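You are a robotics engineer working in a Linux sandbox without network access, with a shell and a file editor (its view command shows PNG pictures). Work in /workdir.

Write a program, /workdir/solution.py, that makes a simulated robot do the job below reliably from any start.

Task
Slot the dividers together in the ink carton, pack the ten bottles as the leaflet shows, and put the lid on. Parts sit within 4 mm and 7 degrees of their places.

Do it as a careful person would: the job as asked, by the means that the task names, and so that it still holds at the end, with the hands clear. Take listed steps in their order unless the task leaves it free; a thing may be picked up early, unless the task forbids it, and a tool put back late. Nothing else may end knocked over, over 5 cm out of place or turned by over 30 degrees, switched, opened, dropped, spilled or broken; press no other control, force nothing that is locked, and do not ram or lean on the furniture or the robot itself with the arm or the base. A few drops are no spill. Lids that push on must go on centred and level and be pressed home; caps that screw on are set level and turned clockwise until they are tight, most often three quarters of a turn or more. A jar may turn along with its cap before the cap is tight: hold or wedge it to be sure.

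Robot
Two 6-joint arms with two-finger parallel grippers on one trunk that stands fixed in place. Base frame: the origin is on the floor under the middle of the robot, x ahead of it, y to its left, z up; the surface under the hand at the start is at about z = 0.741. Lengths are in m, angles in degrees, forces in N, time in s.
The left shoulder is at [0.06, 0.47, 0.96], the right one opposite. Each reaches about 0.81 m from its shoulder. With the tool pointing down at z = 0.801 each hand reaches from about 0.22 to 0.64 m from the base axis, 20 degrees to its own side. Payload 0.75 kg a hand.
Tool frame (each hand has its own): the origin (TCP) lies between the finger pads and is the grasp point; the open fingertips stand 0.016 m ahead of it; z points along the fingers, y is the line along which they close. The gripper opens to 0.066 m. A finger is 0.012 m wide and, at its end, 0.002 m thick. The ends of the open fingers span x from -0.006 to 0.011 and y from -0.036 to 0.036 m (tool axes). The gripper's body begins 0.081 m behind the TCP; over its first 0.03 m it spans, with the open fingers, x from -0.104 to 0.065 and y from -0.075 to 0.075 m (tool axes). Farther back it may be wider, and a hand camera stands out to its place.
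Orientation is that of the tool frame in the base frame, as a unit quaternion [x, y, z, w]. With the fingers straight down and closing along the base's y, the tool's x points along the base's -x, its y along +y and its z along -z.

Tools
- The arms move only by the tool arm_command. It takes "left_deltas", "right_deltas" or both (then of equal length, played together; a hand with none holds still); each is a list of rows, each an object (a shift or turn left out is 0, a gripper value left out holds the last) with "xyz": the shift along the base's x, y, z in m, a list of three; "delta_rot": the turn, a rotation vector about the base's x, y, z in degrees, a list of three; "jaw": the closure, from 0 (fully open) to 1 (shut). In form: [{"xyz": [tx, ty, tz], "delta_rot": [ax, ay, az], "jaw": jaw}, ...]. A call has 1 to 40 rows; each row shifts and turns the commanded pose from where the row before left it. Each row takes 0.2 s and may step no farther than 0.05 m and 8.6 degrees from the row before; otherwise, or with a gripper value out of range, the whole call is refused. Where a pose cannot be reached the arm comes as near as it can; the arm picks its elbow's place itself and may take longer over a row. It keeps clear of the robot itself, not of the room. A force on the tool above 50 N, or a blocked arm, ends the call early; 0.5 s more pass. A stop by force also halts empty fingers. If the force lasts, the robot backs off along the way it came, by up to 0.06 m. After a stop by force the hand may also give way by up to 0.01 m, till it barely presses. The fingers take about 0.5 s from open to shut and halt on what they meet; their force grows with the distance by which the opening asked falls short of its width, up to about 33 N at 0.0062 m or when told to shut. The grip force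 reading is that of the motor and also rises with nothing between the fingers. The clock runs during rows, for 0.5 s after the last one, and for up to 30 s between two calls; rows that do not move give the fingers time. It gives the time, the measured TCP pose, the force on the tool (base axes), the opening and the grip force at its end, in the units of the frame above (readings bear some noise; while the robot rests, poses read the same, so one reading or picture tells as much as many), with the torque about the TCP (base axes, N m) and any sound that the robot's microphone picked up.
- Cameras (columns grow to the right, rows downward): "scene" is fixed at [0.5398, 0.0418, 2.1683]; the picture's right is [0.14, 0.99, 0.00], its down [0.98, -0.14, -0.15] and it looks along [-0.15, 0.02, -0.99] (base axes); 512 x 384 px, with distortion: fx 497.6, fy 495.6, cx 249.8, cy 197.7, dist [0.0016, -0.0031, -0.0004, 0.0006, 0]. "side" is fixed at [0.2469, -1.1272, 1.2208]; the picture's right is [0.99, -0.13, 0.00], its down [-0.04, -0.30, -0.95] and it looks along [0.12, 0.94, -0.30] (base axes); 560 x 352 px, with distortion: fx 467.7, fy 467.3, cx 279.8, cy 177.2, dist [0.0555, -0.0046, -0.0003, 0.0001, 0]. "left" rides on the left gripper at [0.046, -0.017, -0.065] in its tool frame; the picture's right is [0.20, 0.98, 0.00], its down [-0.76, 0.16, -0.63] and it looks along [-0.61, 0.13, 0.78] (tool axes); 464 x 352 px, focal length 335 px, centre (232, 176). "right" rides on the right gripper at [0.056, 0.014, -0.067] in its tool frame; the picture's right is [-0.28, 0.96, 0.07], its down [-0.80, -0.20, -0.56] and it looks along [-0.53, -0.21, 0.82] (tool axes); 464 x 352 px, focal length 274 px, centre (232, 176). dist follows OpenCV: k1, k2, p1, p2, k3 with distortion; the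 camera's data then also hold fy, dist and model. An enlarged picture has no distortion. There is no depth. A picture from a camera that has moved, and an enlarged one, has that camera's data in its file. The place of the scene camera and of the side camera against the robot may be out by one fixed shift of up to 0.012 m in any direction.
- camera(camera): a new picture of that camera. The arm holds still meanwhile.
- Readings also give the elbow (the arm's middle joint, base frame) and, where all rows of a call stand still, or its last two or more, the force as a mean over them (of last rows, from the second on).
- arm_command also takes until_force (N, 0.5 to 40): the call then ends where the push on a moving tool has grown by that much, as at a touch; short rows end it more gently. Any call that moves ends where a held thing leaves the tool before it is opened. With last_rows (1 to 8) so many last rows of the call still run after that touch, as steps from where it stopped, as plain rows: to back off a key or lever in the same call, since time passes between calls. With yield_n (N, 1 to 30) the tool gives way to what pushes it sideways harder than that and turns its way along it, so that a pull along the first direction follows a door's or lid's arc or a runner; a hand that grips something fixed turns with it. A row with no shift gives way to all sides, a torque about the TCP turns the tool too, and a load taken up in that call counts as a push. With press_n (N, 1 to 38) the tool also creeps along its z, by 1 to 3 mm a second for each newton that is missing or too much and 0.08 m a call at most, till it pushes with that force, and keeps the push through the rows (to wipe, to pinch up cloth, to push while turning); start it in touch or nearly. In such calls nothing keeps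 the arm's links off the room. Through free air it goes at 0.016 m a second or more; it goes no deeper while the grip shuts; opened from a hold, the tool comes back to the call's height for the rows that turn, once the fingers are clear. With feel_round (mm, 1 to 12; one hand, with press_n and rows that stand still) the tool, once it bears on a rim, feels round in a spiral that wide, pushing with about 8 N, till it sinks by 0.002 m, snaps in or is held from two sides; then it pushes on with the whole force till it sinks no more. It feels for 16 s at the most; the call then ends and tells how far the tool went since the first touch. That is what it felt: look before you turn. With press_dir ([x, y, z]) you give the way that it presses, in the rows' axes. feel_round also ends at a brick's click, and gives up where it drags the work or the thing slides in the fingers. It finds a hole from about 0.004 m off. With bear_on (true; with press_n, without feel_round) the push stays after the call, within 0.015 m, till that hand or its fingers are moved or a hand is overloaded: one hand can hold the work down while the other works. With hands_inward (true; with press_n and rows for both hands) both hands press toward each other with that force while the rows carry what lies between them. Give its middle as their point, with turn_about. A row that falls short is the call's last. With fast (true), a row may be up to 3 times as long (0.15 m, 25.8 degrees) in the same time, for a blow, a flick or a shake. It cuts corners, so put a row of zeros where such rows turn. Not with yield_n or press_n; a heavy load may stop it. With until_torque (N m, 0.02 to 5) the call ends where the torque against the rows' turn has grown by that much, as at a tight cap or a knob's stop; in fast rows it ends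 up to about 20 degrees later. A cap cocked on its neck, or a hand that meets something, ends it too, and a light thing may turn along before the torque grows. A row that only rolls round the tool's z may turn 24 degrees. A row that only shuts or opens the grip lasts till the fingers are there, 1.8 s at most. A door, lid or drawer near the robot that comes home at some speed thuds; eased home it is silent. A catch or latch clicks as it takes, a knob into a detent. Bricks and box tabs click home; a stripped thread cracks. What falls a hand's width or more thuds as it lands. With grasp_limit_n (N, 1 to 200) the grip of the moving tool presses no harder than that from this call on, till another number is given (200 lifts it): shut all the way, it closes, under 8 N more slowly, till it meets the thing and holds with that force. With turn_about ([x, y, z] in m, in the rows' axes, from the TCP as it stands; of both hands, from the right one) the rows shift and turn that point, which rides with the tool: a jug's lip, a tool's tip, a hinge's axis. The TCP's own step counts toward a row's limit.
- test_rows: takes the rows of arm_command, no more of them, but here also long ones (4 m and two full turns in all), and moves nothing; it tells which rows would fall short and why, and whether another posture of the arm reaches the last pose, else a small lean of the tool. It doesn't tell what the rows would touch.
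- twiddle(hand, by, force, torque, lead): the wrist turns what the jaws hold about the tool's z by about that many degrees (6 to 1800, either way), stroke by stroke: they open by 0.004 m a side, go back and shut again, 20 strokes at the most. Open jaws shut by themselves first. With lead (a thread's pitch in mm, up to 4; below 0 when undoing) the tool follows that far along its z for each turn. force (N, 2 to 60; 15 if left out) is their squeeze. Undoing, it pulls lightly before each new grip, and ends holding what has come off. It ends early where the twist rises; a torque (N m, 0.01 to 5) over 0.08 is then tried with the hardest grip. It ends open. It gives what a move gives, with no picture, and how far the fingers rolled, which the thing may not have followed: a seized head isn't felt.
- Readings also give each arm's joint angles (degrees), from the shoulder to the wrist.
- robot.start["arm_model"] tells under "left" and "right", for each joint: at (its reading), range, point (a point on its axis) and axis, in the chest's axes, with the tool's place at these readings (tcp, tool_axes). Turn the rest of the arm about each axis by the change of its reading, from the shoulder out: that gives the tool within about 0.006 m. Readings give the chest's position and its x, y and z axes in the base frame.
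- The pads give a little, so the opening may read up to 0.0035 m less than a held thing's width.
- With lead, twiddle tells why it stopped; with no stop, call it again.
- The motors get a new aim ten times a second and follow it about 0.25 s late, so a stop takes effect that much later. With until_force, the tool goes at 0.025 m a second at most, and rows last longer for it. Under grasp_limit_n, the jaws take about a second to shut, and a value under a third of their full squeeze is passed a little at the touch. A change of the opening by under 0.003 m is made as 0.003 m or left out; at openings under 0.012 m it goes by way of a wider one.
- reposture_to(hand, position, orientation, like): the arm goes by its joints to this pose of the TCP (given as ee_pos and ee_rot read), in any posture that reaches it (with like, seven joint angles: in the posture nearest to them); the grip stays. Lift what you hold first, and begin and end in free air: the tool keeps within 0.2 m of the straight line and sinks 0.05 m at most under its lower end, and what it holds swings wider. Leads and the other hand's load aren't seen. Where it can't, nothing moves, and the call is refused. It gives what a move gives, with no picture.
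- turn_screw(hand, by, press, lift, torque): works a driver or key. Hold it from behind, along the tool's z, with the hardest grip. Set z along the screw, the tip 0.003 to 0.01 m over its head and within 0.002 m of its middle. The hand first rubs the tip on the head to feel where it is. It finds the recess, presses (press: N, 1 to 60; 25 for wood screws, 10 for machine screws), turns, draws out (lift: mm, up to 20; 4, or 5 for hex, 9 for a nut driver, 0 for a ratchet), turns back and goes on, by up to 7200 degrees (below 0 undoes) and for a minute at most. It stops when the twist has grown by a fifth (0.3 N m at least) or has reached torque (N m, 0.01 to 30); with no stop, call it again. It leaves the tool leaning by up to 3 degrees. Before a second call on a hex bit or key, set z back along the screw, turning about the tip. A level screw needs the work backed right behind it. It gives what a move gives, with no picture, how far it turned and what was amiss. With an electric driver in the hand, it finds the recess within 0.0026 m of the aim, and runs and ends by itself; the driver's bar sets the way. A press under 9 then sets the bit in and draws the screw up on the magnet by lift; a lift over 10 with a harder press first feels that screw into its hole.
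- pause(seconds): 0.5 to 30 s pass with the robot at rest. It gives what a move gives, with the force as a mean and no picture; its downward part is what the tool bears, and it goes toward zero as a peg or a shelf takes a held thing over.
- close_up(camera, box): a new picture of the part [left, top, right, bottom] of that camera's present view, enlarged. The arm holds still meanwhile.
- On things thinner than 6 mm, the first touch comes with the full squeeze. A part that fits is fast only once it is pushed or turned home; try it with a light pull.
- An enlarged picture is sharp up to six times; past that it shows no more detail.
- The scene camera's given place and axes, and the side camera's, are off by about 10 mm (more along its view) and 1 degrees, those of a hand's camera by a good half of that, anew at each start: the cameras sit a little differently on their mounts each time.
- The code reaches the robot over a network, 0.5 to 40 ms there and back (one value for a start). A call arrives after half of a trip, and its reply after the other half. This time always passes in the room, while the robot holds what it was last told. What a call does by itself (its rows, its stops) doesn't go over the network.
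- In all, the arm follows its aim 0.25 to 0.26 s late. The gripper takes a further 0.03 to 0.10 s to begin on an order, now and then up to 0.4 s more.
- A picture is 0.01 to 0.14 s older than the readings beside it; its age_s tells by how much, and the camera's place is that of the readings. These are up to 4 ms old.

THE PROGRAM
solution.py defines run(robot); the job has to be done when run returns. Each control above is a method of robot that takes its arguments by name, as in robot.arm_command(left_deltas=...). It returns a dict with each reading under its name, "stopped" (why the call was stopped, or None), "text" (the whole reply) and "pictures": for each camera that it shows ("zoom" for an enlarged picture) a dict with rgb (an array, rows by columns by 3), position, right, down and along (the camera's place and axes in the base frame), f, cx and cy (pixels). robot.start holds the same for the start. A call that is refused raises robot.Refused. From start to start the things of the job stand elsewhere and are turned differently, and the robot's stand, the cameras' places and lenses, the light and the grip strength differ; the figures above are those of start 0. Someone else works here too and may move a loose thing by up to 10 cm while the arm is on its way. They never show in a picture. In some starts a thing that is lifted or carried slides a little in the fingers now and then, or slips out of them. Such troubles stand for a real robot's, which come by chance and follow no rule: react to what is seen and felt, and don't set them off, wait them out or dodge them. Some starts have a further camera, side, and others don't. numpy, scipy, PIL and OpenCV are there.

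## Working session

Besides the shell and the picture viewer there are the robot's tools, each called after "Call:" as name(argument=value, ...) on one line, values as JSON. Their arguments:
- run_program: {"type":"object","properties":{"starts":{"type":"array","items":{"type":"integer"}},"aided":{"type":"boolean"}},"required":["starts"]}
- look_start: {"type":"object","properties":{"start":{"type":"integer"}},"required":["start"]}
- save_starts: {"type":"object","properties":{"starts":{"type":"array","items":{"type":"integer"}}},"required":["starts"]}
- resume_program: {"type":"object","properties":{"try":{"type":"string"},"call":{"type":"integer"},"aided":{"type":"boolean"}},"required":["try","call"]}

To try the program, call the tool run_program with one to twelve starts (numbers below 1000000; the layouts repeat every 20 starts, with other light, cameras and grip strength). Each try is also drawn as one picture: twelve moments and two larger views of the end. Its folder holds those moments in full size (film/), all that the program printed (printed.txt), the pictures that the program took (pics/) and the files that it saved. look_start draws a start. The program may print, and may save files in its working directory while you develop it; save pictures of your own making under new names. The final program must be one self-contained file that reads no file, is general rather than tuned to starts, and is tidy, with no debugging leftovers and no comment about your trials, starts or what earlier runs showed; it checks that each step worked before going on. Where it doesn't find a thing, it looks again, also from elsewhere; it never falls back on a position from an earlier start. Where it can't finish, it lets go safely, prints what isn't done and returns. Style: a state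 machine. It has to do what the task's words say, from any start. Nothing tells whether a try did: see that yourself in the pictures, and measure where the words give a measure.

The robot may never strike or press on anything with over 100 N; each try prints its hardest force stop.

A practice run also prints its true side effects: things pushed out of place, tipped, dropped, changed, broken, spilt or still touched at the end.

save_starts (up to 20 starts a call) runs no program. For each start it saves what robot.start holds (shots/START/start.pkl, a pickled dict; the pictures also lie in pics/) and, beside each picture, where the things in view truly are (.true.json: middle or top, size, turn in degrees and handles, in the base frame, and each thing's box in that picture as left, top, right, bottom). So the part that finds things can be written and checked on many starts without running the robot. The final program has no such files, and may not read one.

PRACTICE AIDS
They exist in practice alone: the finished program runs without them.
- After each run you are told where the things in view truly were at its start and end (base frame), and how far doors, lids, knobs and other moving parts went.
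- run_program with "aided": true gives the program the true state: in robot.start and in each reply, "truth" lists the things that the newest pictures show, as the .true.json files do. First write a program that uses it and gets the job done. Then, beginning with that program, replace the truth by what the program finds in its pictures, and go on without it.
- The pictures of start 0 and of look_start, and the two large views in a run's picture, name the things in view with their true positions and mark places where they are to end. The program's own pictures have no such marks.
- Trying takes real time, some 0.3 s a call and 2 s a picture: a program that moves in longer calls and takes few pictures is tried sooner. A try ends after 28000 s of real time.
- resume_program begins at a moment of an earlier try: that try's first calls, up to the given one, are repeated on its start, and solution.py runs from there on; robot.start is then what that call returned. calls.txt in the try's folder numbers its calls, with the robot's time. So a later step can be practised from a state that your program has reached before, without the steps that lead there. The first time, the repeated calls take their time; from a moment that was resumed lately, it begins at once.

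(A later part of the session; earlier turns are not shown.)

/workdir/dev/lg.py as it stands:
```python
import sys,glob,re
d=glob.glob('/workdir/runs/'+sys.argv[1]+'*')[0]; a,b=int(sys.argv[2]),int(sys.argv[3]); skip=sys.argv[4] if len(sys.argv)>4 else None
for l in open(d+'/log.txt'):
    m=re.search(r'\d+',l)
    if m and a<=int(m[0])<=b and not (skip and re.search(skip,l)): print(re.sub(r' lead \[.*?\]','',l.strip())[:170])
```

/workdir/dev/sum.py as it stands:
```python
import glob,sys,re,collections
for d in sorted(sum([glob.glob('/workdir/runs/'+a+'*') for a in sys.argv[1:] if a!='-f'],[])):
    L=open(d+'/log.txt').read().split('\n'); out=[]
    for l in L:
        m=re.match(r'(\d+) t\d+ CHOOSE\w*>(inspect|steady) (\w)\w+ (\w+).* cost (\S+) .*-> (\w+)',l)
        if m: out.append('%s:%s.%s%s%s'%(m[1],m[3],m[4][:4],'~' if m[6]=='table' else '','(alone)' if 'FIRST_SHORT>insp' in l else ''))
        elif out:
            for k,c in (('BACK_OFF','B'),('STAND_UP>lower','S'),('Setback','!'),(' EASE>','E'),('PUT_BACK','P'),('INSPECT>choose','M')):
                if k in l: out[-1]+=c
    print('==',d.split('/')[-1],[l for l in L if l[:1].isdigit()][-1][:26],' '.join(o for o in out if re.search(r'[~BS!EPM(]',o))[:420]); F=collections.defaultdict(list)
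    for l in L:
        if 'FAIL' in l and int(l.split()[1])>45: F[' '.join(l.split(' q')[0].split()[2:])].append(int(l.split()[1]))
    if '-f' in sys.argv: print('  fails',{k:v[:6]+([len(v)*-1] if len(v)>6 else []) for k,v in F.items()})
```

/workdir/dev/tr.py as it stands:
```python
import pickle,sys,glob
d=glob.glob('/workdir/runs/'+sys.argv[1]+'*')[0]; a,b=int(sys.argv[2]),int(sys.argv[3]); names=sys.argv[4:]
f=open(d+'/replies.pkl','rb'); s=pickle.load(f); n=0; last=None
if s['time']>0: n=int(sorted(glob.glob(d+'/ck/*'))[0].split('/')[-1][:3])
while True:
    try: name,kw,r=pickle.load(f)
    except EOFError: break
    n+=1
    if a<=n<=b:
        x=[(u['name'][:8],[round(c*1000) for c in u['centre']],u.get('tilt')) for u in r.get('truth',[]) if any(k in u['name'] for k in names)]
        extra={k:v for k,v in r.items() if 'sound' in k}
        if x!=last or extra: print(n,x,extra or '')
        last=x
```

Call:
run_program(starts=[800,801,802,803,805,807,808,811,812,815], aided=true)

```text
start 800: the program ran to its end; ended at 939 s after 682 calls; force stops 0; side effects: none; picture: runs/037_start800/film.png
truly, at the start (base frame, m): ink carton middle [0.364, 0.112, 0.773], turned 127.0 degrees; long divider middle [0.363, 0.404, 0.778], turned 99.0 degrees; short divider middle [0.223, 0.381, 0.778], turned 99.0 degrees; short divider middle [0.254, 0.407, 0.778], turned 100.0 degrees; short divider middle [0.293, 0.392, 0.778], turned 99.0 degrees; short divider middle [0.328, 0.398, 0.778], turned 99.0 degrees; ink bottle middle [0.543, 0.066, 0.784], turned -74.0 degrees; ink bottle middle [0.256, -0.33, 0.784], turned 19.0 degrees; ink bottle middle [0.332, -0.07, 0.784], turned -103.0 degrees; ink bottle middle [0.424, -0.112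, 0.784], turned -78.0 degrees; ink bottle middle [0.53, -0.238, 0.784], turned 69.0 degrees; ink bottle middle [0.437, -0.214, 0.784], turned -76.0 degrees; ink bottle middle [0.534, -0.125, 0.784], turned -100.0 degrees; ink bottle middle [0.355, -0.122, 0.784], turned -165.0 degrees; ink bottle middle [0.253, -0.25, 0.784], turned -95.0 degrees; ink bottle middle [0.382, -0.339, 0.784], turned -117.0 degrees
truly, at the end (base frame, m): ink carton middle [0.337, 0.024, 0.773], turned -150.0 degrees; long divider middle [0.338, 0.024, 0.774], turned -150.0 degrees; short divider middle [0.356, 0.034, 0.774], turned -61.0 degrees; short divider middle [0.318, 0.013, 0.774], turned -60.0 degrees; short divider middle [0.281, -0.009, 0.774], turned 120.0 degrees; short divider middle [0.394, 0.056, 0.774], turned 119.0 degrees; ink bottle middle [0.402, 0.086, 0.787], turned -54.0 degrees; ink bottle middle [0.363, 0.065, 0.787], turned -30.0 degrees; ink bottle middle [0.326, 0.043, 0.787], turned -92.0 degrees; ink bottle middle [0.31, -0.016, 0.787], turned -48.0 degrees; ink bottle middle [0.288, 0.02, 0.787], turned 108.0 degrees; ink bottle middle [0.387, 0.026, 0.787], turned -26.0 degrees; ink bottle middle [0.424, 0.05, 0.787], turned -71.0 degrees; ink bottle middle [0.348, 0.006, 0.787], turned -135.0 degrees; ink bottle middle [0.274, -0.038, 0.787], turned -77.0 degrees; ink bottle middle [0.25, 0.001, 0.787], turned -66.0 degrees
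mode 2
214 Setback: the short divider does not sit right.
635 Setback: the lid is not in the fingers.
680 The carton is packed and its lid is on.
packed 16 cpu 82

start 801: the program ran to its end; ended at 974 s after 704 calls; force stops 0; side effects: none; picture: runs/037_start801/film.png
truly, at the start (base frame, m): ink carton middle [0.481, 0.105, 0.76], turned 44.0 degrees; long divider middle [0.495, 0.354, 0.765], turned -97.0 degrees; short divider middle [0.359, 0.369, 0.765], turned 83.0 degrees; short divider middle [0.393, 0.366, 0.765], turned 83.0 degrees; short divider middle [0.427, 0.362, 0.765], turned 83.0 degrees; short divider middle [0.461, 0.358, 0.765], turned 83.0 degrees; ink bottle middle [0.434, -0.041, 0.771], turned -58.0 degrees; ink bottle middle [0.467, -0.173, 0.771], turned -138.0 degrees; ink bottle middle [0.636, -0.056, 0.771], turned -37.0 degrees; ink bottle middle [0.336, 0.191, 0.771], turned -95.0 degrees; ink bottle middle [0.547, -0.412, 0.771], turned 179.0 degrees; ink bottle middle [0.341, 0.009, 0.771], turned 54.0 degrees; ink bottle middle [0.521, -0.024, 0.771], turned -76.0 degrees; ink bottle middle [0.609, -0.291, 0.771], turned 94.0 degrees; ink bottle middle [0.634, 0.219, 0.771], turned -69.0 degrees; ink bottle middle [0.394, -0.204, 0.771], turned -36.0 degrees
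truly, at the end (base frame, m): ink carton middle [0.335, 0.04, 0.76], turned -90.0 degrees; long divider middle [0.335, 0.04, 0.761], turned -90.0 degrees; short divider middle [0.336, 0.061, 0.761], turned 180.0 degrees; short divider middle [0.335, 0.019, 0.761], turned 179.0 degrees; short divider middle [0.335, -0.023, 0.761], turned -180.0 degrees; short divider middle [0.335, 0.102, 0.761], turned -179.0 degrees; ink bottle middle [0.357, 0.122, 0.775], turned -58.0 degrees; ink bottle middle [0.315, 0.083, 0.775], turned -138.0 degrees; ink bottle middle [0.315, 0.039, 0.775], turned -7.0 degrees; ink bottle middle [0.356, -0.045, 0.775], turned -106.0 degrees; ink bottle middle [0.356, -0.002, 0.775], turned -141.0 degrees; ink bottle middle [0.357, 0.083, 0.775], turned 4.0 degrees; ink bottle middle [0.315, 0.121, 0.775], turned -75.0 degrees; ink bottle middle [0.356, 0.039, 0.775], turned 124.0 degrees; ink bottle middle [0.315, -0.046, 0.775], turned -99.0 degrees; ink bottle middle [0.313, -0.002, 0.775], turned -36.0 degrees
mode 2
240 Setback: the short divider does not sit right.
702 The carton is packed and its lid is on.
packed 16 cpu 84

start 802: the program ran to its end; ended at 988 s after 683 calls; force stops 0; side effects: none; picture: runs/037_start802/film.png
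truly, at the start (base frame, m): ink carton middle [0.409, 0.069, 0.774], turned -111.0 degrees; long divider middle [0.37, 0.396, 0.779], turned 113.0 degrees; short divider middle [0.238, 0.34, 0.779], turned 112.0 degrees; short divider middle [0.271, 0.354, 0.779], turned 113.0 degrees; short divider middle [0.304, 0.368, 0.779], turned 113.0 degrees; short divider middle [0.337, 0.382, 0.779], turned 113.0 degrees; ink bottle middle [0.412, -0.17, 0.785], turned -10.0 degrees; ink bottle middle [0.475, -0.305, 0.785], turned -176.0 degrees; ink bottle middle [0.267, -0.402, 0.785], turned 58.0 degrees; ink bottle middle [0.252, -0.115, 0.785], turned -37.0 degrees; ink bottle middle [0.249, 0.149, 0.785], turned 111.0 degrees; ink bottle middle [0.349, -0.146, 0.785], turned 51.0 degrees; ink bottle middle [0.494, -0.051, 0.785], turned 115.0 degrees; ink bottle middle [0.3, 0.047, 0.785], turned 96.0 degrees; ink bottle middle [0.291, -0.258, 0.785], turned 119.0 degrees; ink bottle middle [0.221, 0.032, 0.785], turned -168.0 degrees
truly, at the end (base frame, m): ink carton middle [0.366, 0.011, 0.774], turned 31.0 degrees; long divider middle [0.367, 0.012, 0.775], turned -149.0 degrees; short divider middle [0.348, 0.0, 0.775], turned 121.0 degrees; short divider middle [0.386, 0.022, 0.775], turned 121.0 degrees; short divider middle [0.31, -0.022, 0.775], turned 121.0 degrees; short divider middle [0.424, 0.045, 0.775], turned 121.0 degrees; ink bottle middle [0.394, 0.053, 0.789], turned 11.0 degrees; ink bottle middle [0.415, 0.014, 0.789], turned -125.0 degrees; ink bottle middle [0.379, -0.007, 0.789], turned 119.0 degrees; ink bottle middle [0.318, 0.007, 0.789], turned -26.0 degrees; ink bottle middle [0.303, -0.053, 0.789], turned 102.0 degrees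; ink bottle middle [0.432, 0.075, 0.789], turned 101.0 degrees; ink bottle middle [0.453, 0.038, 0.789], turned 147.0 degrees; ink bottle middle [0.356, 0.03, 0.789], turned 97.0 degrees; ink bottle middle [0.342, -0.031, 0.789], turned 159.0 degrees; ink bottle middle [0.28, -0.014, 0.789], turned 173.0 degrees
mode 0
124 Setback: the long divider does not sit right.
409 Setback: the red bottle does not sit right.
681 The carton is packed and its lid is on.
packed 16 cpu 82

start 803: the program ran to its end; ended at 953 s after 700 calls; force stops 0; side effects: none; picture: runs/037_start803/film.png
truly, at the start (base frame, m): ink carton middle [0.377, -0.018, 0.764], turned -6.0 degrees; long divider middle [0.379, 0.218, 0.769], turned 83.0 degrees; short divider middle [0.241, 0.236, 0.769], turned 83.0 degrees; short divider middle [0.276, 0.231, 0.769], turned -96.0 degrees; short divider middle [0.31, 0.227, 0.769], turned 83.0 degrees; short divider middle [0.345, 0.222, 0.769], turned 83.0 degrees; ink bottle middle [0.259, -0.138, 0.775], turned -127.0 degrees; ink bottle middle [0.375, -0.141, 0.775], turned 167.0 degrees; ink bottle middle [0.362, -0.435, 0.775], turned 126.0 degrees; ink bottle middle [0.281, 0.083, 0.775], turned -115.0 degrees; ink bottle middle [0.405, -0.251, 0.775], turned 135.0 degrees; ink bottle middle [0.528, -0.253, 0.775], turned 90.0 degrees; ink bottle middle [0.311, -0.424, 0.775], turned -48.0 degrees; ink bottle middle [0.249, -0.311, 0.775], turned 18.0 degrees; ink bottle middle [0.325, -0.187, 0.775], turned -143.0 degrees; ink bottle middle [0.461, -0.105, 0.775], turned -97.0 degrees
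truly, at the end (base frame, m): ink carton middle [0.318, -0.001, 0.764], turned 31.0 degrees; long divider middle [0.318, -0.002, 0.765], turned -149.0 degrees; short divider middle [0.3, -0.013, 0.765], turned 121.0 degrees; short divider middle [0.336, 0.009, 0.765], turned -59.0 degrees; short divider middle [0.263, -0.035, 0.765], turned 120.0 degrees; short divider middle [0.373, 0.031, 0.765], turned 120.0 degrees; ink bottle middle [0.382, 0.059, 0.779], turned -75.0 degrees; ink bottle middle [0.344, 0.04, 0.779], turned -171.0 degrees; ink bottle middle [0.307, 0.018, 0.779], turned -170.0 degrees; ink bottle middle [0.256, -0.065, 0.779], turned -163.0 degrees; ink bottle middle [0.233, -0.026, 0.779], turned 176.0 degrees; ink bottle middle [0.403, 0.026, 0.779], turned 141.0 degrees; ink bottle middle [0.366, 0.003, 0.779], turned 4.0 degrees; ink bottle middle [0.329, -0.019, 0.779], turned 50.0 degrees; ink bottle middle [0.293, -0.04, 0.779], turned -114.0 degrees; ink bottle middle [0.27, -0.004, 0.779], turned -76.0 degrees
mode 0
107 Setback: the long divider does not sit right.
403 Setback: the blue bottle does not sit right.
698 The carton is packed and its lid is on.
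packed 16 cpu 89

start 805: the program ran to its end; ended at 1102 s after 786 calls; force stops 0; side effects: none; picture: runs/037_start805/film.png
truly, at the start (base frame, m): ink carton middle [0.508, 0.197, 0.763], turned -3.0 degrees; long divider middle [0.458, 0.456, 0.768], turned 64.0 degrees; short divider middle [0.331, 0.517, 0.768], turned -116.0 degrees; short divider middle [0.363, 0.502, 0.768], turned 64.0 degrees; short divider middle [0.395, 0.487, 0.768], turned 64.0 degrees; short divider middle [0.427, 0.471, 0.768], turned 64.0 degrees; ink bottle middle [0.461, -0.198, 0.774], turned 30.0 degrees; ink bottle middle [0.634, 0.015, 0.774], turned -45.0 degrees; ink bottle middle [0.667, -0.182, 0.774], turned -175.0 degrees; ink bottle middle [0.451, -0.346, 0.774], turned -56.0 degrees; ink bottle middle [0.345, 0.164, 0.774], turned -137.0 degrees; ink bottle middle [0.66, -0.05, 0.774], turned 163.0 degrees; ink bottle middle [0.457, 0.029, 0.774], turned -50.0 degrees; ink bottle middle [0.372, -0.172, 0.774], turned 91.0 degrees; ink bottle middle [0.375, -0.009, 0.774], turned 94.0 degrees; ink bottle middle [0.362, -0.226, 0.774], turned -152.0 degrees
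truly, at the end (base frame, m): ink carton middle [0.452, 0.13, 0.763], turned 32.0 degrees; long divider middle [0.452, 0.13, 0.764], turned 32.0 degrees; short divider middle [0.471, 0.141, 0.764], turned 122.0 degrees; short divider middle [0.434, 0.118, 0.764], turned -58.0 degrees; short divider middle [0.397, 0.096, 0.764], turned -58.0 degrees; short divider middle [0.507, 0.164, 0.764], turned -58.0 degrees; ink bottle middle [0.538, 0.156, 0.777], turned 81.0 degrees; ink bottle middle [0.5, 0.134, 0.777], turned -139.0 degrees; ink bottle middle [0.464, 0.112, 0.777], turned -111.0 degrees; ink bottle middle [0.391, 0.066, 0.777], turned 37.0 degrees; ink bottle middle [0.405, 0.126, 0.777], turned -99.0 degrees; ink bottle middle [0.479, 0.171, 0.777], turned 163.0 degrees; ink bottle middle [0.515, 0.194, 0.777], turned -19.0 degrees; ink bottle middle [0.44, 0.148, 0.777], turned 41.0 degrees; ink bottle middle [0.426, 0.09, 0.777], turned 145.0 degrees; ink bottle middle [0.367, 0.103, 0.777], turned 10.0 degrees
mode 3
657 Setback: the red bottle does not sit right.
735 Setback: the lid does not sit right.
784 The carton is packed and its lid is on.
packed 16 cpu 96

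start 807: the program ran to its end; ended at 972 s after 688 calls; force stops 0; side effects: none; picture: runs/037_start807/film.png
truly, at the start (base frame, m): ink carton middle [0.384, 0.141, 0.779], turned -176.0 degrees; long divider middle [0.392, 0.364, 0.784], turned 95.0 degrees; short divider middle [0.253, 0.353, 0.784], turned -85.0 degrees; short divider middle [0.288, 0.356, 0.784], turned 95.0 degrees; short divider middle [0.323, 0.359, 0.784], turned 95.0 degrees; short divider middle [0.358, 0.361, 0.784], turned 95.0 degrees; ink bottle middle [0.601, -0.27, 0.79], turned 102.0 degrees; ink bottle middle [0.472, 0.0, 0.79], turned -147.0 degrees; ink bottle middle [0.472, 0.065, 0.79], turned -117.0 degrees; ink bottle middle [0.321, -0.075, 0.79], turned 113.0 degrees; ink bottle middle [0.453, -0.174, 0.79], turned -71.0 degrees; ink bottle middle [0.42, -0.086, 0.79], turned -148.0 degrees; ink bottle middle [0.448, -0.339, 0.79], turned -113.0 degrees; ink bottle middle [0.426, -0.46, 0.79], turned -124.0 degrees; ink bottle middle [0.33, -0.295, 0.79], turned -139.0 degrees; ink bottle middle [0.573, -0.164, 0.79], turned -62.0 degrees
truly, at the end (base frame, m): ink carton middle [0.322, 0.041, 0.779], turned 90.0 degrees; long divider middle [0.322, 0.041, 0.78], turned 90.0 degrees; short divider middle [0.322, 0.02, 0.78], turned 1.0 degrees; short divider middle [0.322, 0.063, 0.78], turned -179.0 degrees; short divider middle [0.323, -0.023, 0.78], turned -179.0 degrees; short divider middle [0.322, 0.105, 0.78], turned -180.0 degrees; ink bottle middle [0.3, 0.126, 0.793], turned 111.0 degrees; ink bottle middle [0.344, 0.126, 0.793], turned -147.0 degrees; ink bottle middle [0.345, 0.041, 0.793], turned -127.0 degrees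; ink bottle middle [0.301, -0.001, 0.793], turned 103.0 degrees; ink bottle middle [0.343, -0.001, 0.793], turned -60.0 degrees; ink bottle middle [0.301, 0.085, 0.793], turned -169.0 degrees; ink bottle middle [0.344, 0.084, 0.793], turned -143.0 degrees; ink bottle middle [0.302, 0.043, 0.793], turned -103.0 degrees; ink bottle middle [0.301, -0.044, 0.793], turned -124.0 degrees; ink bottle middle [0.346, -0.044, 0.793], turned -51.0 degrees
mode 2
242 Setback: the short divider does not sit right.
686 The carton is packed and its lid is on.
packed 16 cpu 79

start 808: the program ran to its end; ended at 1443 s after 993 calls; force stops 0; side effects: none; picture: runs/037_start808/film.png
truly, at the start (base frame, m): ink carton middle [0.546, 0.006, 0.768], turned -94.0 degrees; long divider middle [0.44, 0.219, 0.773], turned 60.0 degrees; short divider middle [0.316, 0.289, 0.773], turned -120.0 degrees; short divider middle [0.347, 0.272, 0.773], turned 60.0 degrees; short divider middle [0.378, 0.254, 0.773], turned 60.0 degrees; short divider middle [0.409, 0.236, 0.773], turned 60.0 degrees; ink bottle middle [0.553, -0.271, 0.779], turned 39.0 degrees; ink bottle middle [0.428, -0.035, 0.779], turned 11.0 degrees; ink bottle middle [0.302, -0.118, 0.779], turned 88.0 degrees; ink bottle middle [0.349, -0.259, 0.779], turned 169.0 degrees; ink bottle middle [0.394, 0.043, 0.779], turned 178.0 degrees; ink bottle middle [0.479, -0.161, 0.779], turned 81.0 degrees; ink bottle middle [0.328, -0.003, 0.779], turned 77.0 degrees; ink bottle middle [0.423, -0.259, 0.779], turned -161.0 degrees; ink bottle middle [0.416, -0.183, 0.779], turned -150.0 degrees; ink bottle middle [0.431, -0.114, 0.779], turned -29.0 degrees
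truly, at the end (base frame, m): ink carton middle [0.293, 0.071, 0.768], turned -86.0 degrees; long divider middle [0.292, 0.071, 0.769], turned -86.0 degrees; short divider middle [0.291, 0.093, 0.769], turned 6.0 degrees; short divider middle [0.288, 0.136, 0.769], turned 4.0 degrees; short divider middle [0.294, 0.049, 0.769], turned -177.0 degrees; short divider middle [0.297, 0.006, 0.769], turned -177.0 degrees; ink bottle middle [0.269, 0.113, 0.783], turned 61.0 degrees; ink bottle middle [0.263, 0.157, 0.783], turned 105.0 degrees; ink bottle middle [0.271, 0.07, 0.783], turned 72.0 degrees; ink bottle middle [0.278, -0.017, 0.783], turned -167.0 degrees; ink bottle middle [0.322, -0.014, 0.783], turned -179.0 degrees; ink bottle middle [0.31, 0.115, 0.783], turned 44.0 degrees; ink bottle middle [0.309, 0.16, 0.783], turned 79.0 degrees; ink bottle middle [0.315, 0.072, 0.783], turned -158.0 degrees; ink bottle middle [0.318, 0.029, 0.783], turned -127.0 degrees; ink bottle middle [0.275, 0.027, 0.783], turned -35.0 degrees
mode 3
137 Setback: a pose is out of the left arm's reach.
164 Setback: a pose is out of the left arm's reach.
191 Setback: a pose is out of the left arm's reach.
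865 Setback: the red bottle does not sit right.
949 Setback: the lid does not sit right.
991 The carton is packed and its lid is on.
packed 16 cpu 105

start 811: the program ran to its end; ended at 1093 s after 750 calls; force stops 0; side effects: none; picture: runs/037_start811/film.png
truly, at the start (base frame, m): ink carton middle [0.485, 0.207, 0.768], turned 53.0 degrees; long divider middle [0.349, 0.41, 0.772], turned 91.0 degrees; short divider middle [0.215, 0.408, 0.772], turned 91.0 degrees; short divider middle [0.249, 0.409, 0.772], turned 91.0 degrees; short divider middle [0.282, 0.409, 0.772], turned 91.0 degrees; short divider middle [0.316, 0.41, 0.772], turned 91.0 degrees; ink bottle middle [0.565, -0.346, 0.778], turned 44.0 degrees; ink bottle middle [0.347, 0.176, 0.778], turned 80.0 degrees; ink bottle middle [0.526, -0.206, 0.778], turned 177.0 degrees; ink bottle middle [0.29, -0.018, 0.778], turned 8.0 degrees; ink bottle middle [0.305, -0.307, 0.778], turned 54.0 degrees; ink bottle middle [0.359, -0.185, 0.778], turned 135.0 degrees; ink bottle middle [0.302, -0.098, 0.778], turned 38.0 degrees; ink bottle middle [0.299, 0.039, 0.778], turned -4.0 degrees; ink bottle middle [0.44, -0.127, 0.778], turned -129.0 degrees; ink bottle middle [0.294, 0.164, 0.778], turned -175.0 degrees
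truly, at the end (base frame, m): ink carton middle [0.328, 0.038, 0.768], turned 30.0 degrees; long divider middle [0.328, 0.038, 0.769], turned 30.0 degrees; short divider middle [0.346, 0.048, 0.769], turned -60.0 degrees; short divider middle [0.311, 0.028, 0.769], turned -60.0 degrees; short divider middle [0.275, 0.008, 0.769], turned 119.0 degrees; short divider middle [0.382, 0.068, 0.769], turned 119.0 degrees; ink bottle middle [0.375, 0.041, 0.782], turned 103.0 degrees; ink bottle middle [0.411, 0.062, 0.782], turned 120.0 degrees; ink bottle middle [0.317, 0.054, 0.782], turned -142.0 degrees; ink bottle middle [0.248, 0.015, 0.782], turned -2.0 degrees; ink bottle middle [0.268, -0.02, 0.782], turned 33.0 degrees; ink bottle middle [0.355, 0.075, 0.782], turned 132.0 degrees; ink bottle middle [0.389, 0.095, 0.782], turned 85.0 degrees; ink bottle middle [0.34, 0.021, 0.782], turned -35.0 degrees; ink bottle middle [0.283, 0.035, 0.782], turned -119.0 degrees; ink bottle middle [0.302, 0.001, 0.782], turned 144.0 degrees
mode 3
590 Setback: the red bottle does not sit right.
705 Setback: the lid does not sit right.
748 The carton is packed and its lid is on.
packed 16 cpu 85

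start 812: the program ran to its end; ended at 1073 s after 736 calls; force stops 0; side effects: none; picture: runs/037_start812/film.png
truly, at the start (base frame, m): ink carton middle [0.49, 0.08, 0.765], turned -32.0 degrees; long divider middle [0.371, 0.301, 0.77], turned 65.0 degrees; short divider middle [0.247, 0.359, 0.77], turned 65.0 degrees; short divider middle [0.278, 0.344, 0.77], turned 65.0 degrees; short divider middle [0.309, 0.33, 0.77], turned 65.0 degrees; short divider middle [0.34, 0.315, 0.77], turned 65.0 degrees; ink bottle middle [0.3, -0.288, 0.775], turned 80.0 degrees; ink bottle middle [0.46, -0.174, 0.775], turned -135.0 degrees; ink bottle middle [0.283, -0.042, 0.775], turned -95.0 degrees; ink bottle middle [0.323, 0.007, 0.775], turned 53.0 degrees; ink bottle middle [0.384, -0.476, 0.775], turned 77.0 degrees; ink bottle middle [0.255, -0.207, 0.775], turned 105.0 degrees; ink bottle middle [0.376, -0.114, 0.775], turned 31.0 degrees; ink bottle middle [0.363, -0.343, 0.775], turned 85.0 degrees; ink bottle middle [0.567, -0.214, 0.775], turned 101.0 degrees; ink bottle middle [0.372, -0.18, 0.775], turned 90.0 degrees
truly, at the end (base frame, m): ink carton middle [0.341, 0.006, 0.765], turned 29.0 degrees; long divider middle [0.341, 0.006, 0.766], turned 29.0 degrees; short divider middle [0.358, 0.016, 0.766], turned -60.0 degrees; short divider middle [0.322, -0.005, 0.766], turned 120.0 degrees; short divider middle [0.286, -0.025, 0.766], turned 120.0 degrees; short divider middle [0.395, 0.037, 0.766], turned 120.0 degrees; ink bottle middle [0.366, 0.045, 0.779], turned -172.0 degrees; ink bottle middle [0.426, 0.029, 0.779], turned -76.0 degrees; ink bottle middle [0.331, 0.025, 0.779], turned -87.0 degrees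; ink bottle middle [0.278, -0.054, 0.779], turned 2.0 degrees; ink bottle middle [0.257, -0.016, 0.779], turned 156.0 degrees; ink bottle middle [0.387, 0.008, 0.779], turned 154.0 degrees; ink bottle middle [0.404, 0.065, 0.779], turned 91.0 degrees; ink bottle middle [0.351, -0.012, 0.779], turned 135.0 degrees; ink bottle middle [0.292, 0.004, 0.779], turned 150.0 degrees; ink bottle middle [0.315, -0.032, 0.779], turned 129.0 degrees
mode 1
189 Setback: the short divider does not sit right.
505 Setback: the black bottle does not sit right.
734 The carton is packed and its lid is on.
packed 16 cpu 91

start 815: the program ran to its end; ended at 1016 s after 716 calls; force stops 0; side effects: none; picture: runs/037_start815/film.png
truly, at the start (base frame, m): ink carton middle [0.479, 0.028, 0.761], turned 163.0 degrees; long divider middle [0.507, 0.223, 0.765], turned 115.0 degrees; short divider middle [0.385, 0.165, 0.765], turned 116.0 degrees; short divider middle [0.416, 0.18, 0.765], turned 115.0 degrees; short divider middle [0.446, 0.194, 0.765], turned 115.0 degrees; short divider middle [0.476, 0.209, 0.765], turned -65.0 degrees; ink bottle middle [0.326, -0.151, 0.771], turned -138.0 degrees; ink bottle middle [0.399, -0.319, 0.771], turned -68.0 degrees; ink bottle middle [0.418, -0.127, 0.771], turned -161.0 degrees; ink bottle middle [0.539, -0.288, 0.771], turned -15.0 degrees; ink bottle middle [0.339, -0.021, 0.771], turned 26.0 degrees; ink bottle middle [0.612, -0.421, 0.771], turned -106.0 degrees; ink bottle middle [0.389, -0.411, 0.771], turned 39.0 degrees; ink bottle middle [0.489, -0.383, 0.771], turned -170.0 degrees; ink bottle middle [0.491, -0.112, 0.771], turned 6.0 degrees; ink bottle middle [0.595, -0.127, 0.771],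 turned -100.0 degrees
truly, at the end (base frame, m): ink carton middle [0.431, 0.06, 0.761], turned -151.0 degrees; long divider middle [0.431, 0.059, 0.761], turned -151.0 degrees; short divider middle [0.413, 0.049, 0.761], turned 119.0 degrees; short divider middle [0.449, 0.069, 0.761], turned 119.0 degrees; short divider middle [0.485, 0.089, 0.761], turned 119.0 degrees; short divider middle [0.377, 0.029, 0.761], turned -60.0 degrees; ink bottle middle [0.512, 0.081, 0.775], turned -79.0 degrees; ink bottle middle [0.477, 0.062, 0.775], turned 82.0 degrees; ink bottle middle [0.442, 0.043, 0.775], turned -100.0 degrees; ink bottle middle [0.405, 0.023, 0.775], turned 45.0 degrees; ink bottle middle [0.348, 0.037, 0.775], turned 28.0 degrees; ink bottle middle [0.493, 0.118, 0.775], turned 4.0 degrees; ink bottle middle [0.457, 0.097, 0.775], turned -172.0 degrees; ink bottle middle [0.422, 0.078, 0.775], turned -41.0 degrees; ink bottle middle [0.385, 0.058, 0.775], turned 36.0 degrees; ink bottle middle [0.369, 0.002, 0.775], turned -60.0 degrees
mode 2
239 Setback: the short divider does not sit right.
714 The carton is packed and its lid is on.
packed 16 cpu 89
```

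```bash
cd /workdir/dev && export OMP_NUM_THREADS=1 && python3 sum.py 037; python3 fin.py 037; python3 lg.py 037_start808 105 230 'mv|see' | head -70
```

```text
== 037_start800 680 t938 FINISH>report  48:l.cart~ 180:l.shor! 628:l.lid!
== 037_start801 702 t974 FINISH>report  41:r.red~ 64:l.cart~ 198:l.shor! 454:r.blac~
== 037_start802 681 t988 FINISH>report  42:l.blac~ 63:l.cart~ 81:l.long! 136:r.longSS 379:r.red!
== 037_start803 698 t953 FINISH>report  42:l.cart~ 65:l.long! 119:r.longSS 371:r.blue!
== 037_start805 784 t1102 FINISH>report  45:l.cart~ 267:r.blue~ 321:l.blue~ 373:r.blue~ 424:r.blac~ 478:l.blac~ 622:r.red! 700:l.lid!
== 037_start807 686 t972 FINISH>report  43:r.blue~ 64:l.cart~BB 211:l.shor! 548:r.blueE
== 037_start808 991 t1443 FINISH>report  43:l.blue~ 64:l.cart~ 82:l.longEEB!!!PBBBBBBB 328:l.longSS 828:r.red! 911:l.lid!
== 037_start811 748 t1093 FINISH>report  43:r.red~ 63:l.blac~ 87:l.cart~ 555:r.red! 634:l.lidEE!
== 037_start812 734 t1073 FINISH>report  43:l.blue~ 64:r.blac~ 85:l.cart~ 144:l.shor! 470:r.blac!
== 037_start815 714 t1015 FINISH>report  43:r.red~ 63:l.cart~ 201:l.shor! 335:r.blue~ 414:r.blue~
800 15 bottles max 1.7 tilt 1 long ['1.0/0'] short 0.8/-1 0.9/-1 0.2/0 0.7/0
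801 15 bottles max 2.7 tilt 0 long ['0.0/0'] short 0.7/1 1.0/0 0.1/-1 0.3/0
802 15 bottles max 2.4 tilt 0 long ['1.4/0'] short 1.3/0 1.0/0 1.1/0 1.3/0
803 15 bottles max 3.0 tilt 1 long ['1.0/0'] short 1.0/-1 1.0/0 1.1/0 1.0/-1
805 15 bottles max 1.8 tilt 0 long ['0.0/0'] short 0.5/0 0.6/0 0.8/0 0.5/0
807 15 bottles max 2.6 tilt 0 long ['0.0/0'] short 1.1/1 0.5/1 0.5/1 0.4/0
808 15 bottles max 2.2 tilt 0 long ['1.0/0'] short 0.6/0 0.5/2 0.6/-1 0.7/-1
811 15 bottles max 2.3 tilt 1 long ['0.0/0'] short 1.0/-1 0.9/0 0.3/0 1.0/-1
812 15 bottles max 2.1 tilt 0 long ['0.0/0'] short 0.5/1 1.0/1 1.4/1 1.2/1
815 15 bottles max 1.5 tilt 0 long ['1.0/0'] short 0.9/0 1.0/0 1.0/0 1.1/1
107 t232 LOWER>straighten est [0.7 1.7 39.2 0.3 -0.2 -17] true-est [17.4 0.3 -6.1] tilt 11
114 t238 STRAIGHTEN>lower est [-1.2 0.3 44.1 0.6 -1.2 0.3] true-est [21.8 3.3 1] tilt 10
118 t246 LOWER>ease est [0.1 2.3 28.4 1.3 -1.5 0] true-est [23.6 1.7 2.7] tilt 18
121 t249 EASE>lower
125 t257 LOWER>ease est [0.8 3.1 25.6 0.9 -0.3 -0.4] true-est [24.3 -0.7 5.5] tilt 19
128 t260 EASE>lower
134 t275 LOWER>back_off est [0.2 1.5 25.9 0.8 0.2 -0.4] true-est [19.7 -1.2 5.1] tilt 18
135 t277 BACK_OFF>carry
136 t278 CARRY>align
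PRINT 137 Setback: a pose is out of the left arm's reach.
138 t280 RECOVER>survey
149 t287 SEEK>carry
150 t295 CARRY>align
159 t314 ALIGN>lower est [0.9 -0.1 65.8 0.1 0.1 -16.9] true-est [1.1 -0.9 0.2] tilt 3
162 t318 LOWER>straighten est [-2.2 -0.1 30 -0.4 0.7 -16.9] true-est [0.8 -1 0.1] tilt 3
PRINT 164 Setback: a pose is out of the left arm's reach.
165 t322 RECOVER>survey
176 t329 SEEK>carry
177 t337 CARRY>align
186 t355 ALIGN>lower est [1.3 1 65.8 0.2 -0.7 -17] true-est [0 0 0.3] tilt 1
189 t359 LOWER>straighten est [1.5 0.4 38.2 0.4 -0.6 -17] true-est [-0.1 -0.3 -0.1] tilt 1
PRINT 191 Setback: a pose is out of the left arm's reach.
192 t363 RECOVER>put_back
192 t363 PUT_BACK>survey
203 t370 SEEK>carry
204 t377 CARRY>align
210 t382 ALIGN>lower est [0.1 -0.6 19.6 0 -0.2 0]
215 t393 LOWER>back_off est [2.4 -4.3 12.5 -0.7 -1.3 -0.6]
216 t395 BACK_OFF>carry
217 t399 CARRY>align
225 t406 ALIGN>lower est [-0.2 0.5 21 0.3 -0.3 -0.1]
229 t414 LOWER>back_off est [0.9 -4.8 12.9 -0.9 -1.1 -0.4]
230 t416 BACK_OFF>carry
```

```bash
cd /workdir/dev && export OMP_NUM_THREADS=1 && python3 lg.py 037_start808 82 166 'short|bottle' | cut -c1-150 | head -110; python3 tr.py 037_start808 88 118 long carton
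```

```text
see 82 carton q0.93 n132 [0.3 -2.2 0 0 0 -0.1] sd [0.1 0.4 0.3 0.1 0.1 0.1]
82 t202 VERIFY>choose est [-2.3 0 0 0 0 0.1]
82 t202 CHOOSE>inspect left long divider cost 0.6 at [440.9 210.9] -> seat [0 0 0] q [-59.4 39.6 82.4 -1.5 57.3 29.9] tilt 0
mv 83 l [440 207.7 864.1] off [0.5 -0.8 -4.5 0.3 0 -0.1] ++--++ gap 65.8 F [-8.1 4.8 0.6]
see 84 rack q0.84 n58 [0.3 -0.3 0 0 0 -0.1] sd [0.2 0.1 0.3 0.1 0.1 0.2]
see 84 long divider q0.85 n295 [-0.1 -3.5 0 -3.8 0 0] sd [0.3 0.3 0.4 0.3 0.2 0.1]
see 84 long divider q0.86 n251 [0 -0.1 0 -0.1 0 0] sd [0.2 0.2 0.3 0.2 0.2 0.1]
84 t208 INSPECT>pull_rack
84 t208 PULL_RACK>grasp
mv 85 l [440.2 208.7 845.1] off [0.4 0.2 1.6 -0.1 -0.6 -0.3] +++--+ gap 27.7 F [3.2 -2.3 3.9]
mv 86 l [439.1 208.8 822.6] off [-0.6 0.3 -2.9 -0.2 0 0.2] +++--+ gap 27.7 F [0.8 -1.3 4.1]
mv 87 l [440.6 208.1 804.8] off [0.8 -0.4 1.3 0.2 0 -0.2] -+++-+ gap 27.7 F [1.7 -0.5 4.2]
mv 88 l [438.9 207.7 797.1] off [-0.8 -0.8 -1.4 -0.1 0.2 0] -++--+ gap 27.7 F [0.7 -0.4 4.3]
mv 89 l [441.5 208.1 796.7] off [-0.3 1 -0.8 0.2 0.1 -0.1] +0-+-+ gap 27.7 F [-5.2 2.1 -1.1]
mv 90 l [442.3 208 796.9] off [0 0.9 -0.1 0.1 0 0] +0---- gap 27.7 F [-6.7 3.4 -1.6]
mv 91 l [443.9 206.5 797.9] off [1.4 -0.6 0.7 -0.2 -0.2 0.3] -0---- gap 27.7 F [-2.8 1.4 -1.3]
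mv 92 l [445.1 205.2 798.1] off [1.3 -1.3 0.2 -0.2 -0.3 -0.1] -0---- gap 1.7 F [-1 1.5 0.4]
92 t215 GRASP>take_up
mv 93 l [443.6 206.1 819.4] off [-0.2 -0.5 -0.5 0 0.2 0] ----+- gap 1.7 F [-1.9 0.6 -7.4]
mv 95 l [441.4 205.9 903.2] off [-1.5 -0.7 -1.5 -0.2 -0.1 0] ----++ gap 1.7 F [-1.4 0.6 -6.2]
95 t218 TAKE_UP>carry
mv 96 l [309.1 38.4 892.5] off [2.1 1.1 -4.4 0.7 0.1 -0.4] -+--+- gap 1.7 F [-8.1 14 -2.1]
96 t220 CARRY>align
see 97 long divider q0.78 n126 [-0.8 -0.1 0 -0.1 0.8 0] sd [0.5 0.1 0.9 0.1 0.6 0.2]
mv 98 l [306.6 36.5 889.1] off [-0.4 -0.8 1.2 0 -0.2 0] +-+--- gap 1.7 F [9.1 -15.3 -1.3]
mv 99 l [305.8 36.5 870] off [-1.2 -0.9 -0.9 -0.2 0 0.2] +++--+ gap 1.7 F [2.4 -3.6 5.6]
see 100 long divider q0.80 n128 [0.1 0 0 0 0 0] sd [0.5 0.1 0.9 0.1 0.6 0.2]
see 100 carton q0.81 n132 [0.1 -12.9 -0.1 0 0 0.4] sd [7 0.1 0.2 0.1 0.1 0.2]
mv 101 l [294.3 37.6 860.7] off [0.2 0.3 0.8 -0.2 0 -0.2] --++-- gap 1.7 F [8.9 -14.4 -2.4]
101 t224 ALIGN>lower est [-0.2 0.2 66 0 -0.2 -17.2] true-est [18.3 0.6 0.1] tilt 1
mv 102 l [294.5 37.4 854.3] off [0.2 -0.2 -0.4 0.3 -0.1 0] -+++-- gap 1.7 F [-0.2 3.1 3.7]
mv 103 l [295.1 36 851] off [1 -1.6 2.7 -0.3 -0.4 0.1] -+++-- gap 1.7 F [3.1 -0.9 7.5]
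mv 104 l [295.6 35.7 849.4] off [1.9 -2.4 4.4 -0.7 -0.6 0.1] -+++-- gap 1.7 F [2.4 -1.2 9.2]
mv 105 l [294 38.1 844.8] off [1 -0.7 1.9 -0.2 -0.4 0.6] +++++- gap 1.7 F [0.1 0.7 3.4]
mv 106 l [295.1 37 838.9] off [2.1 -1.5 5.1 -0.3 -0.5 0.5] ++++-- gap 1.7 F [1.9 -1.8 8]
mv 107 l [295.5 36.8 833.9] off [3 -1.8 6 -0.5 -0.6 0.3] ++++-- gap 1.7 F [1.8 -1.3 8.3]
107 t232 LOWER>straighten est [0.7 1.7 39.2 0.3 -0.2 -17] true-est [17.4 0.3 -6.1] tilt 11
mv 108 l [295.4 37.9 834.8] off [0.9 0.7 0.8 0.1 -0.4 -0.1] +--++- gap 1.7 F [0.1 0.3 -5.6]
see 109 long divider q0.80 n122 [7.8 -0.1 1.6 -0.1 -11 -0.1] sd [0.5 0.1 0.9 0.1 0.6 0.2]
see 109 carton q0.83 n110 [0 -0.1 -0.2 0 0 0] sd [7.2 0.1 0.1 0.1 0.1 0.2]
mv 110 l [291.6 32.9 836.6] off [-3.1 -2.2 1.7 0.1 0 -0.8] -+-++- gap 1.7 F [-9 15.7 5]
see 111 long divider q0.75 n94 [-0.5 0.1 -0.5 0.1 -1.6 -0.2] sd [0.5 0.1 0.9 0.1 0.6 0.2]
see 111 carton q0.62 n112 [1.1 2.3 0.1 0 0 -1.2] sd [7.3 0.1 0.2 0.1 0.1 0.2]
mv 112 l [297.9 33.3 837.1] off [-0.3 -2.5 1.9 -0.1 -0.3 -0.3] +0-+-+ gap 1.7 F [-1.6 3.4 -0.6]
mv 113 l [297.8 34.1 837.4] off [1.2 0.6 0.1 0 -0.1 0.3] -0-+++ gap 1.7 F [-4.1 8 -1.4]
mv 114 l [296.6 34.4 837.6] off [0.1 0.8 0 0.2 0.1 0.2] -0-+++ gap 1.7 F [-5.2 10.9 -2.1]
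114 t238 STRAIGHTEN>lower est [-1.2 0.3 44.1 0.6 -1.2 0.3] true-est [21.8 3.3 1] tilt 10
mv 115 l [296.5 33.8 825.5] off [0 -0.6 -1 0 -0.2 -0.2] -+++-- gap 1.7 F [2.1 -0.6 8.4]
mv 116 l [297.4 34.3 822.5] off [1.1 0.1 8.1 0 -0.4 -0.2] -+++-- gap 1.7 F [0.6 1.8 23.1]
mv 117 l [297.9 33.8 822.2] off [2.2 0 9.8 -0.1 -0.5 -0.2] +++++- gap 1.7 F [2.5 -5.6 24.1]
mv 118 l [297.9 33.3 822] off [3 -0.3 11.5 -0.3 -0.7 -0.1] +++++- gap 1.7 F [2.2 -3.4 24]
118 t246 LOWER>ease est [0.1 2.3 28.4 1.3 -1.5 0] true-est [23.6 1.7 2.7] tilt 18
mv 119 l [298.3 31.6 834.2] off [1.5 -0.5 6.4 -1 -0.6 -0.3] +--+++ gap 1.7 F [-4 9.6 -3.5]
see 120 long divider q0.68 n118 [2.2 -0.2 -2 -0.2 -4.9 0.5] sd [0.6 0.1 1 0.1 0.7 0.2]
see 120 carton q0.89 n108 [0.7 -1.8 -0.2 0 0 1] sd [7.4 0.1 0.1 0.1 0.1 0.2]
mv 121 l [295.6 29.7 831.3] off [0.5 0.7 -2.3 0 0 0] -+-++- gap 1.7 F [-7.1 17.7 2.7]
121 t249 EASE>lower
mv 122 l [296.4 29.7 821.9] off [1.3 0.7 1.6 0.4 0 -0.4] -+++-- gap 1.7 F [0.8 -1.3 17]
mv 123 l [296.8 29.3 821.4] off [2.2 0.7 10.5 0.3 -0.2 -0.2] -+++-- gap 1.7 F [0.9 0.4 24]
mv 124 l [297.2 28.8 820.8] off [3.3 0.4 11.8 -0.1 -0.9 -0.2] +++++- gap 1.7 F [-1.9 6.4 22.4]
mv 125 l [297.3 28.4 820.4] off [4.5 0 13.3 -0.4 -1 -0.2] +++++- gap 1.7 F [3.8 -6.1 27.6]
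125 t257 LOWER>ease est [0.8 3.1 25.6 0.9 -0.3 -0.4] true-est [24.3 -0.7 5.5] tilt 19
mv 126 l [295.5 28.1 824.4] off [0.3 -0.9 -2 0.1 -0.2 -0.2] +--+++ gap 1.7 F [-3.2 6.4 -4.6]
see 127 long divider q0.76 n121 [12.6 0 5.3 0 -14.7 -0.3] sd [0.6 0.1 0.9 0.1 0.8 0.2]
see 127 carton q0.90 n105 [0 0.1 -0.2 0 0 0] sd [7.6 0.1 0.1 0.1 0.1 0.2]
mv 128 l [296.4 28.4 821.3] off [1 -0.9 -2.6 -0.5 -0.4 -0.1] -+-+++ gap 1.7 F [-7.9 20.4 5.6]
128 t260 EASE>lower
mv 129 l [296.5 28.7 817.8] off [1.2 -0.7 7.6 0.1 -0.5 -0.2] -++--- gap 1.7 F [-3.6 8.2 16]
mv 130 l [296.7 28.7 817.5] off [1.9 -0.8 10.5 -0.1 -0.6 -0.2] -++--- gap 1.7 F [2.1 -1.9 22.4]
mv 131 l [296.2 28.6 816.9] off [2 -0.9 11.7 -0.1 -0.9 -0.2] +++-+- gap 1.7 F [3 -8.7 20.7]
mv 132 l [295.7 28.8 815.8] off [2 -0.9 12.4 -0.2 -0.9 -0.3] +++-+- gap 1.7 F [0.4 1.5 20.9]
mv 133 l [296.3 28.7 815] off [3 -1 13.5 -0.3 -1 -0.3] +++-+- gap 1.7 F [1.7 -3.9 22.6]
mv 134 l [296.2 28.9 814.7] off [3.5 -0.9 15 -0.3 -1 -0.3] +++-+- gap 1.7 F [7 -16.1 26.6]
134 t275 LOWER>back_off est [0.2 1.5 25.9 0.8 0.2 -0.4] true-est [19.7 -1.2 5.1] tilt 18
mv 135 l [293.6 29.9 884.9] off [-1.8 0.6 -8.2 0.2 0.1 -0.2] +--+++ gap 1.7 F [-1.9 3.3 -6.5]
135 t277 BACK_OFF>carry
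mv 136 l [294.3 28.2 891.1] off [1.5 -1.5 0.1 -0.2 -0.2 0.4] --++-+ gap 1.7 F [10.1 -24.1 -0.4]
136 t278 CARRY>align
see 137 long divider q0.81 n87 [12.5 0 5.8 0 -18.5 -0.1] sd [0.8 0.1 0.7 0.2 1.1 0.2]
PRINT 137 Setback: a pose is out of the left arm's reach.
mv 138 l [293.9 28.8 905.5] off [-0.1 0.7 -2.1 0.3 0.1 -0.2] ---+++ gap 1.7 F [-0.5 2.3 -6.9]
138 t280 RECOVER>survey
mv 139 l [219.1 679.3 1029.2] off [-0.9 -0.7 -0.8 0.4 0.2 -0.2] +++--- gap 1.7 F [2.1 1.2 6.3]
see 149 carton q0.86 n608 [-17.1 0.6 0.1 0 0 -0.2] sd [0.1 0.1 0.6 0.1 0 0.1]
see 149 lid q0.93 n584 [-0.1 0 0 0 0 0] sd [0.2 0.2 0.6 0 0.1 0.1]
see 149 rack q0.75 n245 [-0.5 -5 0 0 0 0.2] sd [0.2 0.1 0.6 0.1 0 0.1]
149 t287 SURVEY>seek missing [] ['blue', 'black', 'red']
149 t287 SEEK>carry
mv 150 l [293.7 50.1 874.1] off [0.7 4.1 -10.2 0.3 0.1 -0.4] -+-+++ gap 1.7 F [-7.7 24.5 1.9]
150 t295 CARRY>align
see 151 long divider q0.72 n124 [-2.5 0 0.3 0 1.8 0.1] sd [0.9 0.2 0.7 0.2 1.4 0.2]
mv 152 l [293.5 42.1 875.8] off [0.8 -2.7 0.4 -0.3 -0.1 -0.1] ++---- gap 1.7 F [-7.2 19.3 0.4]
mv 153 l [292.7 43.8 860.7] off [0 -1 2.2 0 0.1 -0.3] +++--- gap 1.7 F [1.5 -6.5 3.9]
see 154 long divider q0.74 n123 [-0.6 0 -0.5 0 1.3 0.1] sd [0.9 0.1 0.7 0.2 1.2 0.2]
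see 154 carton q0.88 n137 [0 0.4 0.1 0 0 -0.1] sd [1.5 0.1 0.2 0.1 0.1 0.1]
mv 155 r [198.4 -163 1125.5] off [-0.5 -1.9 -3.9 -0.2 0 -0.1] ++-+-- gap 66.1 F [-2.5 -8.8 -5.7]
mv 157 r [219.7 -678.2 1030.8] off [-0.3 1.8 0.8 -0.6 -0.3 0.4] --+++- gap 66.1 F [6.5 -7.4 3.7]
mv 158 l [291.1 44.6 849.4] off [-2 -0.6 1.2 0.4 -0.1 0] +-+--- gap 1.7 F [6.8 -21.4 -4.5]
mv 159 l [293 44.3 848.8] off [0.3 -0.6 -0.6 -0.3 -0.1 0] +0---+ gap 1.7 F [-5.6 11.7 -1.1]
159 t314 ALIGN>lower est [0.9 -0.1 65.8 0.1 0.1 -16.9] true-est [1.1 -0.9 0.2] tilt 3
mv 160 l [293.3 45.9 839.7] off [0.3 1.6 -3.1 0.2 -0.1 -0.3] +++--- gap 1.7 F [2 -6.4 3.5]
mv 161 l [292.8 46.7 828.7] off [-0.1 2.7 -4.9 0.8 0.4 0] +++--- gap 1.7 F [-8.5 23.3 3.4]
mv 162 l [293.3 46.8 812.8] off [0.3 3.3 -4.5 1 0.4 0.2] +++--- gap 1.7 F [-6.9 19.6 2.8]
162 t318 LOWER>straighten est [-2.2 -0.1 30 -0.4 0.7 -16.9] true-est [0.8 -1 0.1] tilt 3
mv 163 l [294.3 47 809.6] off [-0.3 2.1 -3.3 0.2 0.1 -1.8] ++--+- gap 1.7 F [-8.4 24.8 2.9]
see 164 long divider q0.80 n115 [1.4 0.1 0.1 0.1 -1.7 -0.1] sd [0.8 0.1 0.7 0.2 1 0.2]
see 164 carton q0.93 n119 [0 0.1 0 0 0 0.1] sd [2.1 0.1 0.1 0.1 0.1 0.1]
PRINT 164 Setback: a pose is out of the left arm's reach.
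mv 165 l [294.3 51.2 897.3] off [0 4.4 -10.4 0.8 0.2 -1.6] ++-+++ gap 1.7 F [-6.3 17.2 -2.1]
165 t322 RECOVER>survey
88 [('ink cart', [295, 64, 768], 0), ('long div', [440, 219, 773], 0)] 
92 [('ink cart', [295, 64, 768], 0), ('long div', [446, 215, 773], 2)] 
93 [('ink cart', [295, 64, 768], 0), ('long div', [444, 216, 794], 1)] 
95 [('ink cart', [295, 64, 768], 0), ('long div', [442, 216, 878], 0)] 
96 [('ink cart', [295, 64, 768], 0), ('long div', [311, 47, 868], 1)] 
97 [('ink cart', [295, 64, 768], 0), ('long div', [311, 47, 867], 1)] 
98 [('ink cart', [295, 64, 768], 0), ('long div', [308, 45, 864], 1)] 
99 [('ink cart', [295, 64, 768], 0), ('long div', [307, 45, 845], 1)] 
101 [('ink cart', [295, 64, 768], 0), ('long div', [296, 46, 835], 1)] 
102 [('ink cart', [295, 64, 768], 0), ('long div', [296, 46, 829], 1)] 
103 [('ink cart', [295, 63, 768], 0), ('long div', [297, 44, 826], 1)] 
104 [('ink cart', [295, 63, 769], 1), ('long div', [297, 43, 824], 2)] 
105 [('ink cart', [295, 64, 768], 0), ('long div', [295, 45, 820], 5)] 
106 [('ink cart', [295, 62, 772], 2), ('long div', [296, 44, 814], 8)] 
107 [('ink cart', [295, 61, 775], 4), ('long div', [297, 43, 809], 11)] 
108 [('ink cart', [295, 63, 768], 0), ('long div', [297, 44, 810], 12)] 
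110 [('ink cart', [295, 62, 772], 2), ('long div', [292, 41, 813], 10)] 
112 [('ink cart', [295, 63, 768], 0), ('long div', [299, 41, 813], 10)] 
113 [('ink cart', [295, 63, 768], 0), ('long div', [299, 42, 814], 10)] 
114 [('ink cart', [295, 63, 768], 0), ('long div', [298, 43, 814], 10)] 
115 [('ink cart', [295, 62, 771], 2), ('long div', [298, 41, 803], 17)] 
116 [('ink cart', [295, 63, 768], 0), ('long div', [298, 41, 800], 18)] 
117 [('ink cart', [295, 63, 768], 0), ('long div', [299, 41, 800], 18)] 
118 [('ink cart', [296, 63, 768], 0), ('long div', [299, 40, 800], 18)] 
```

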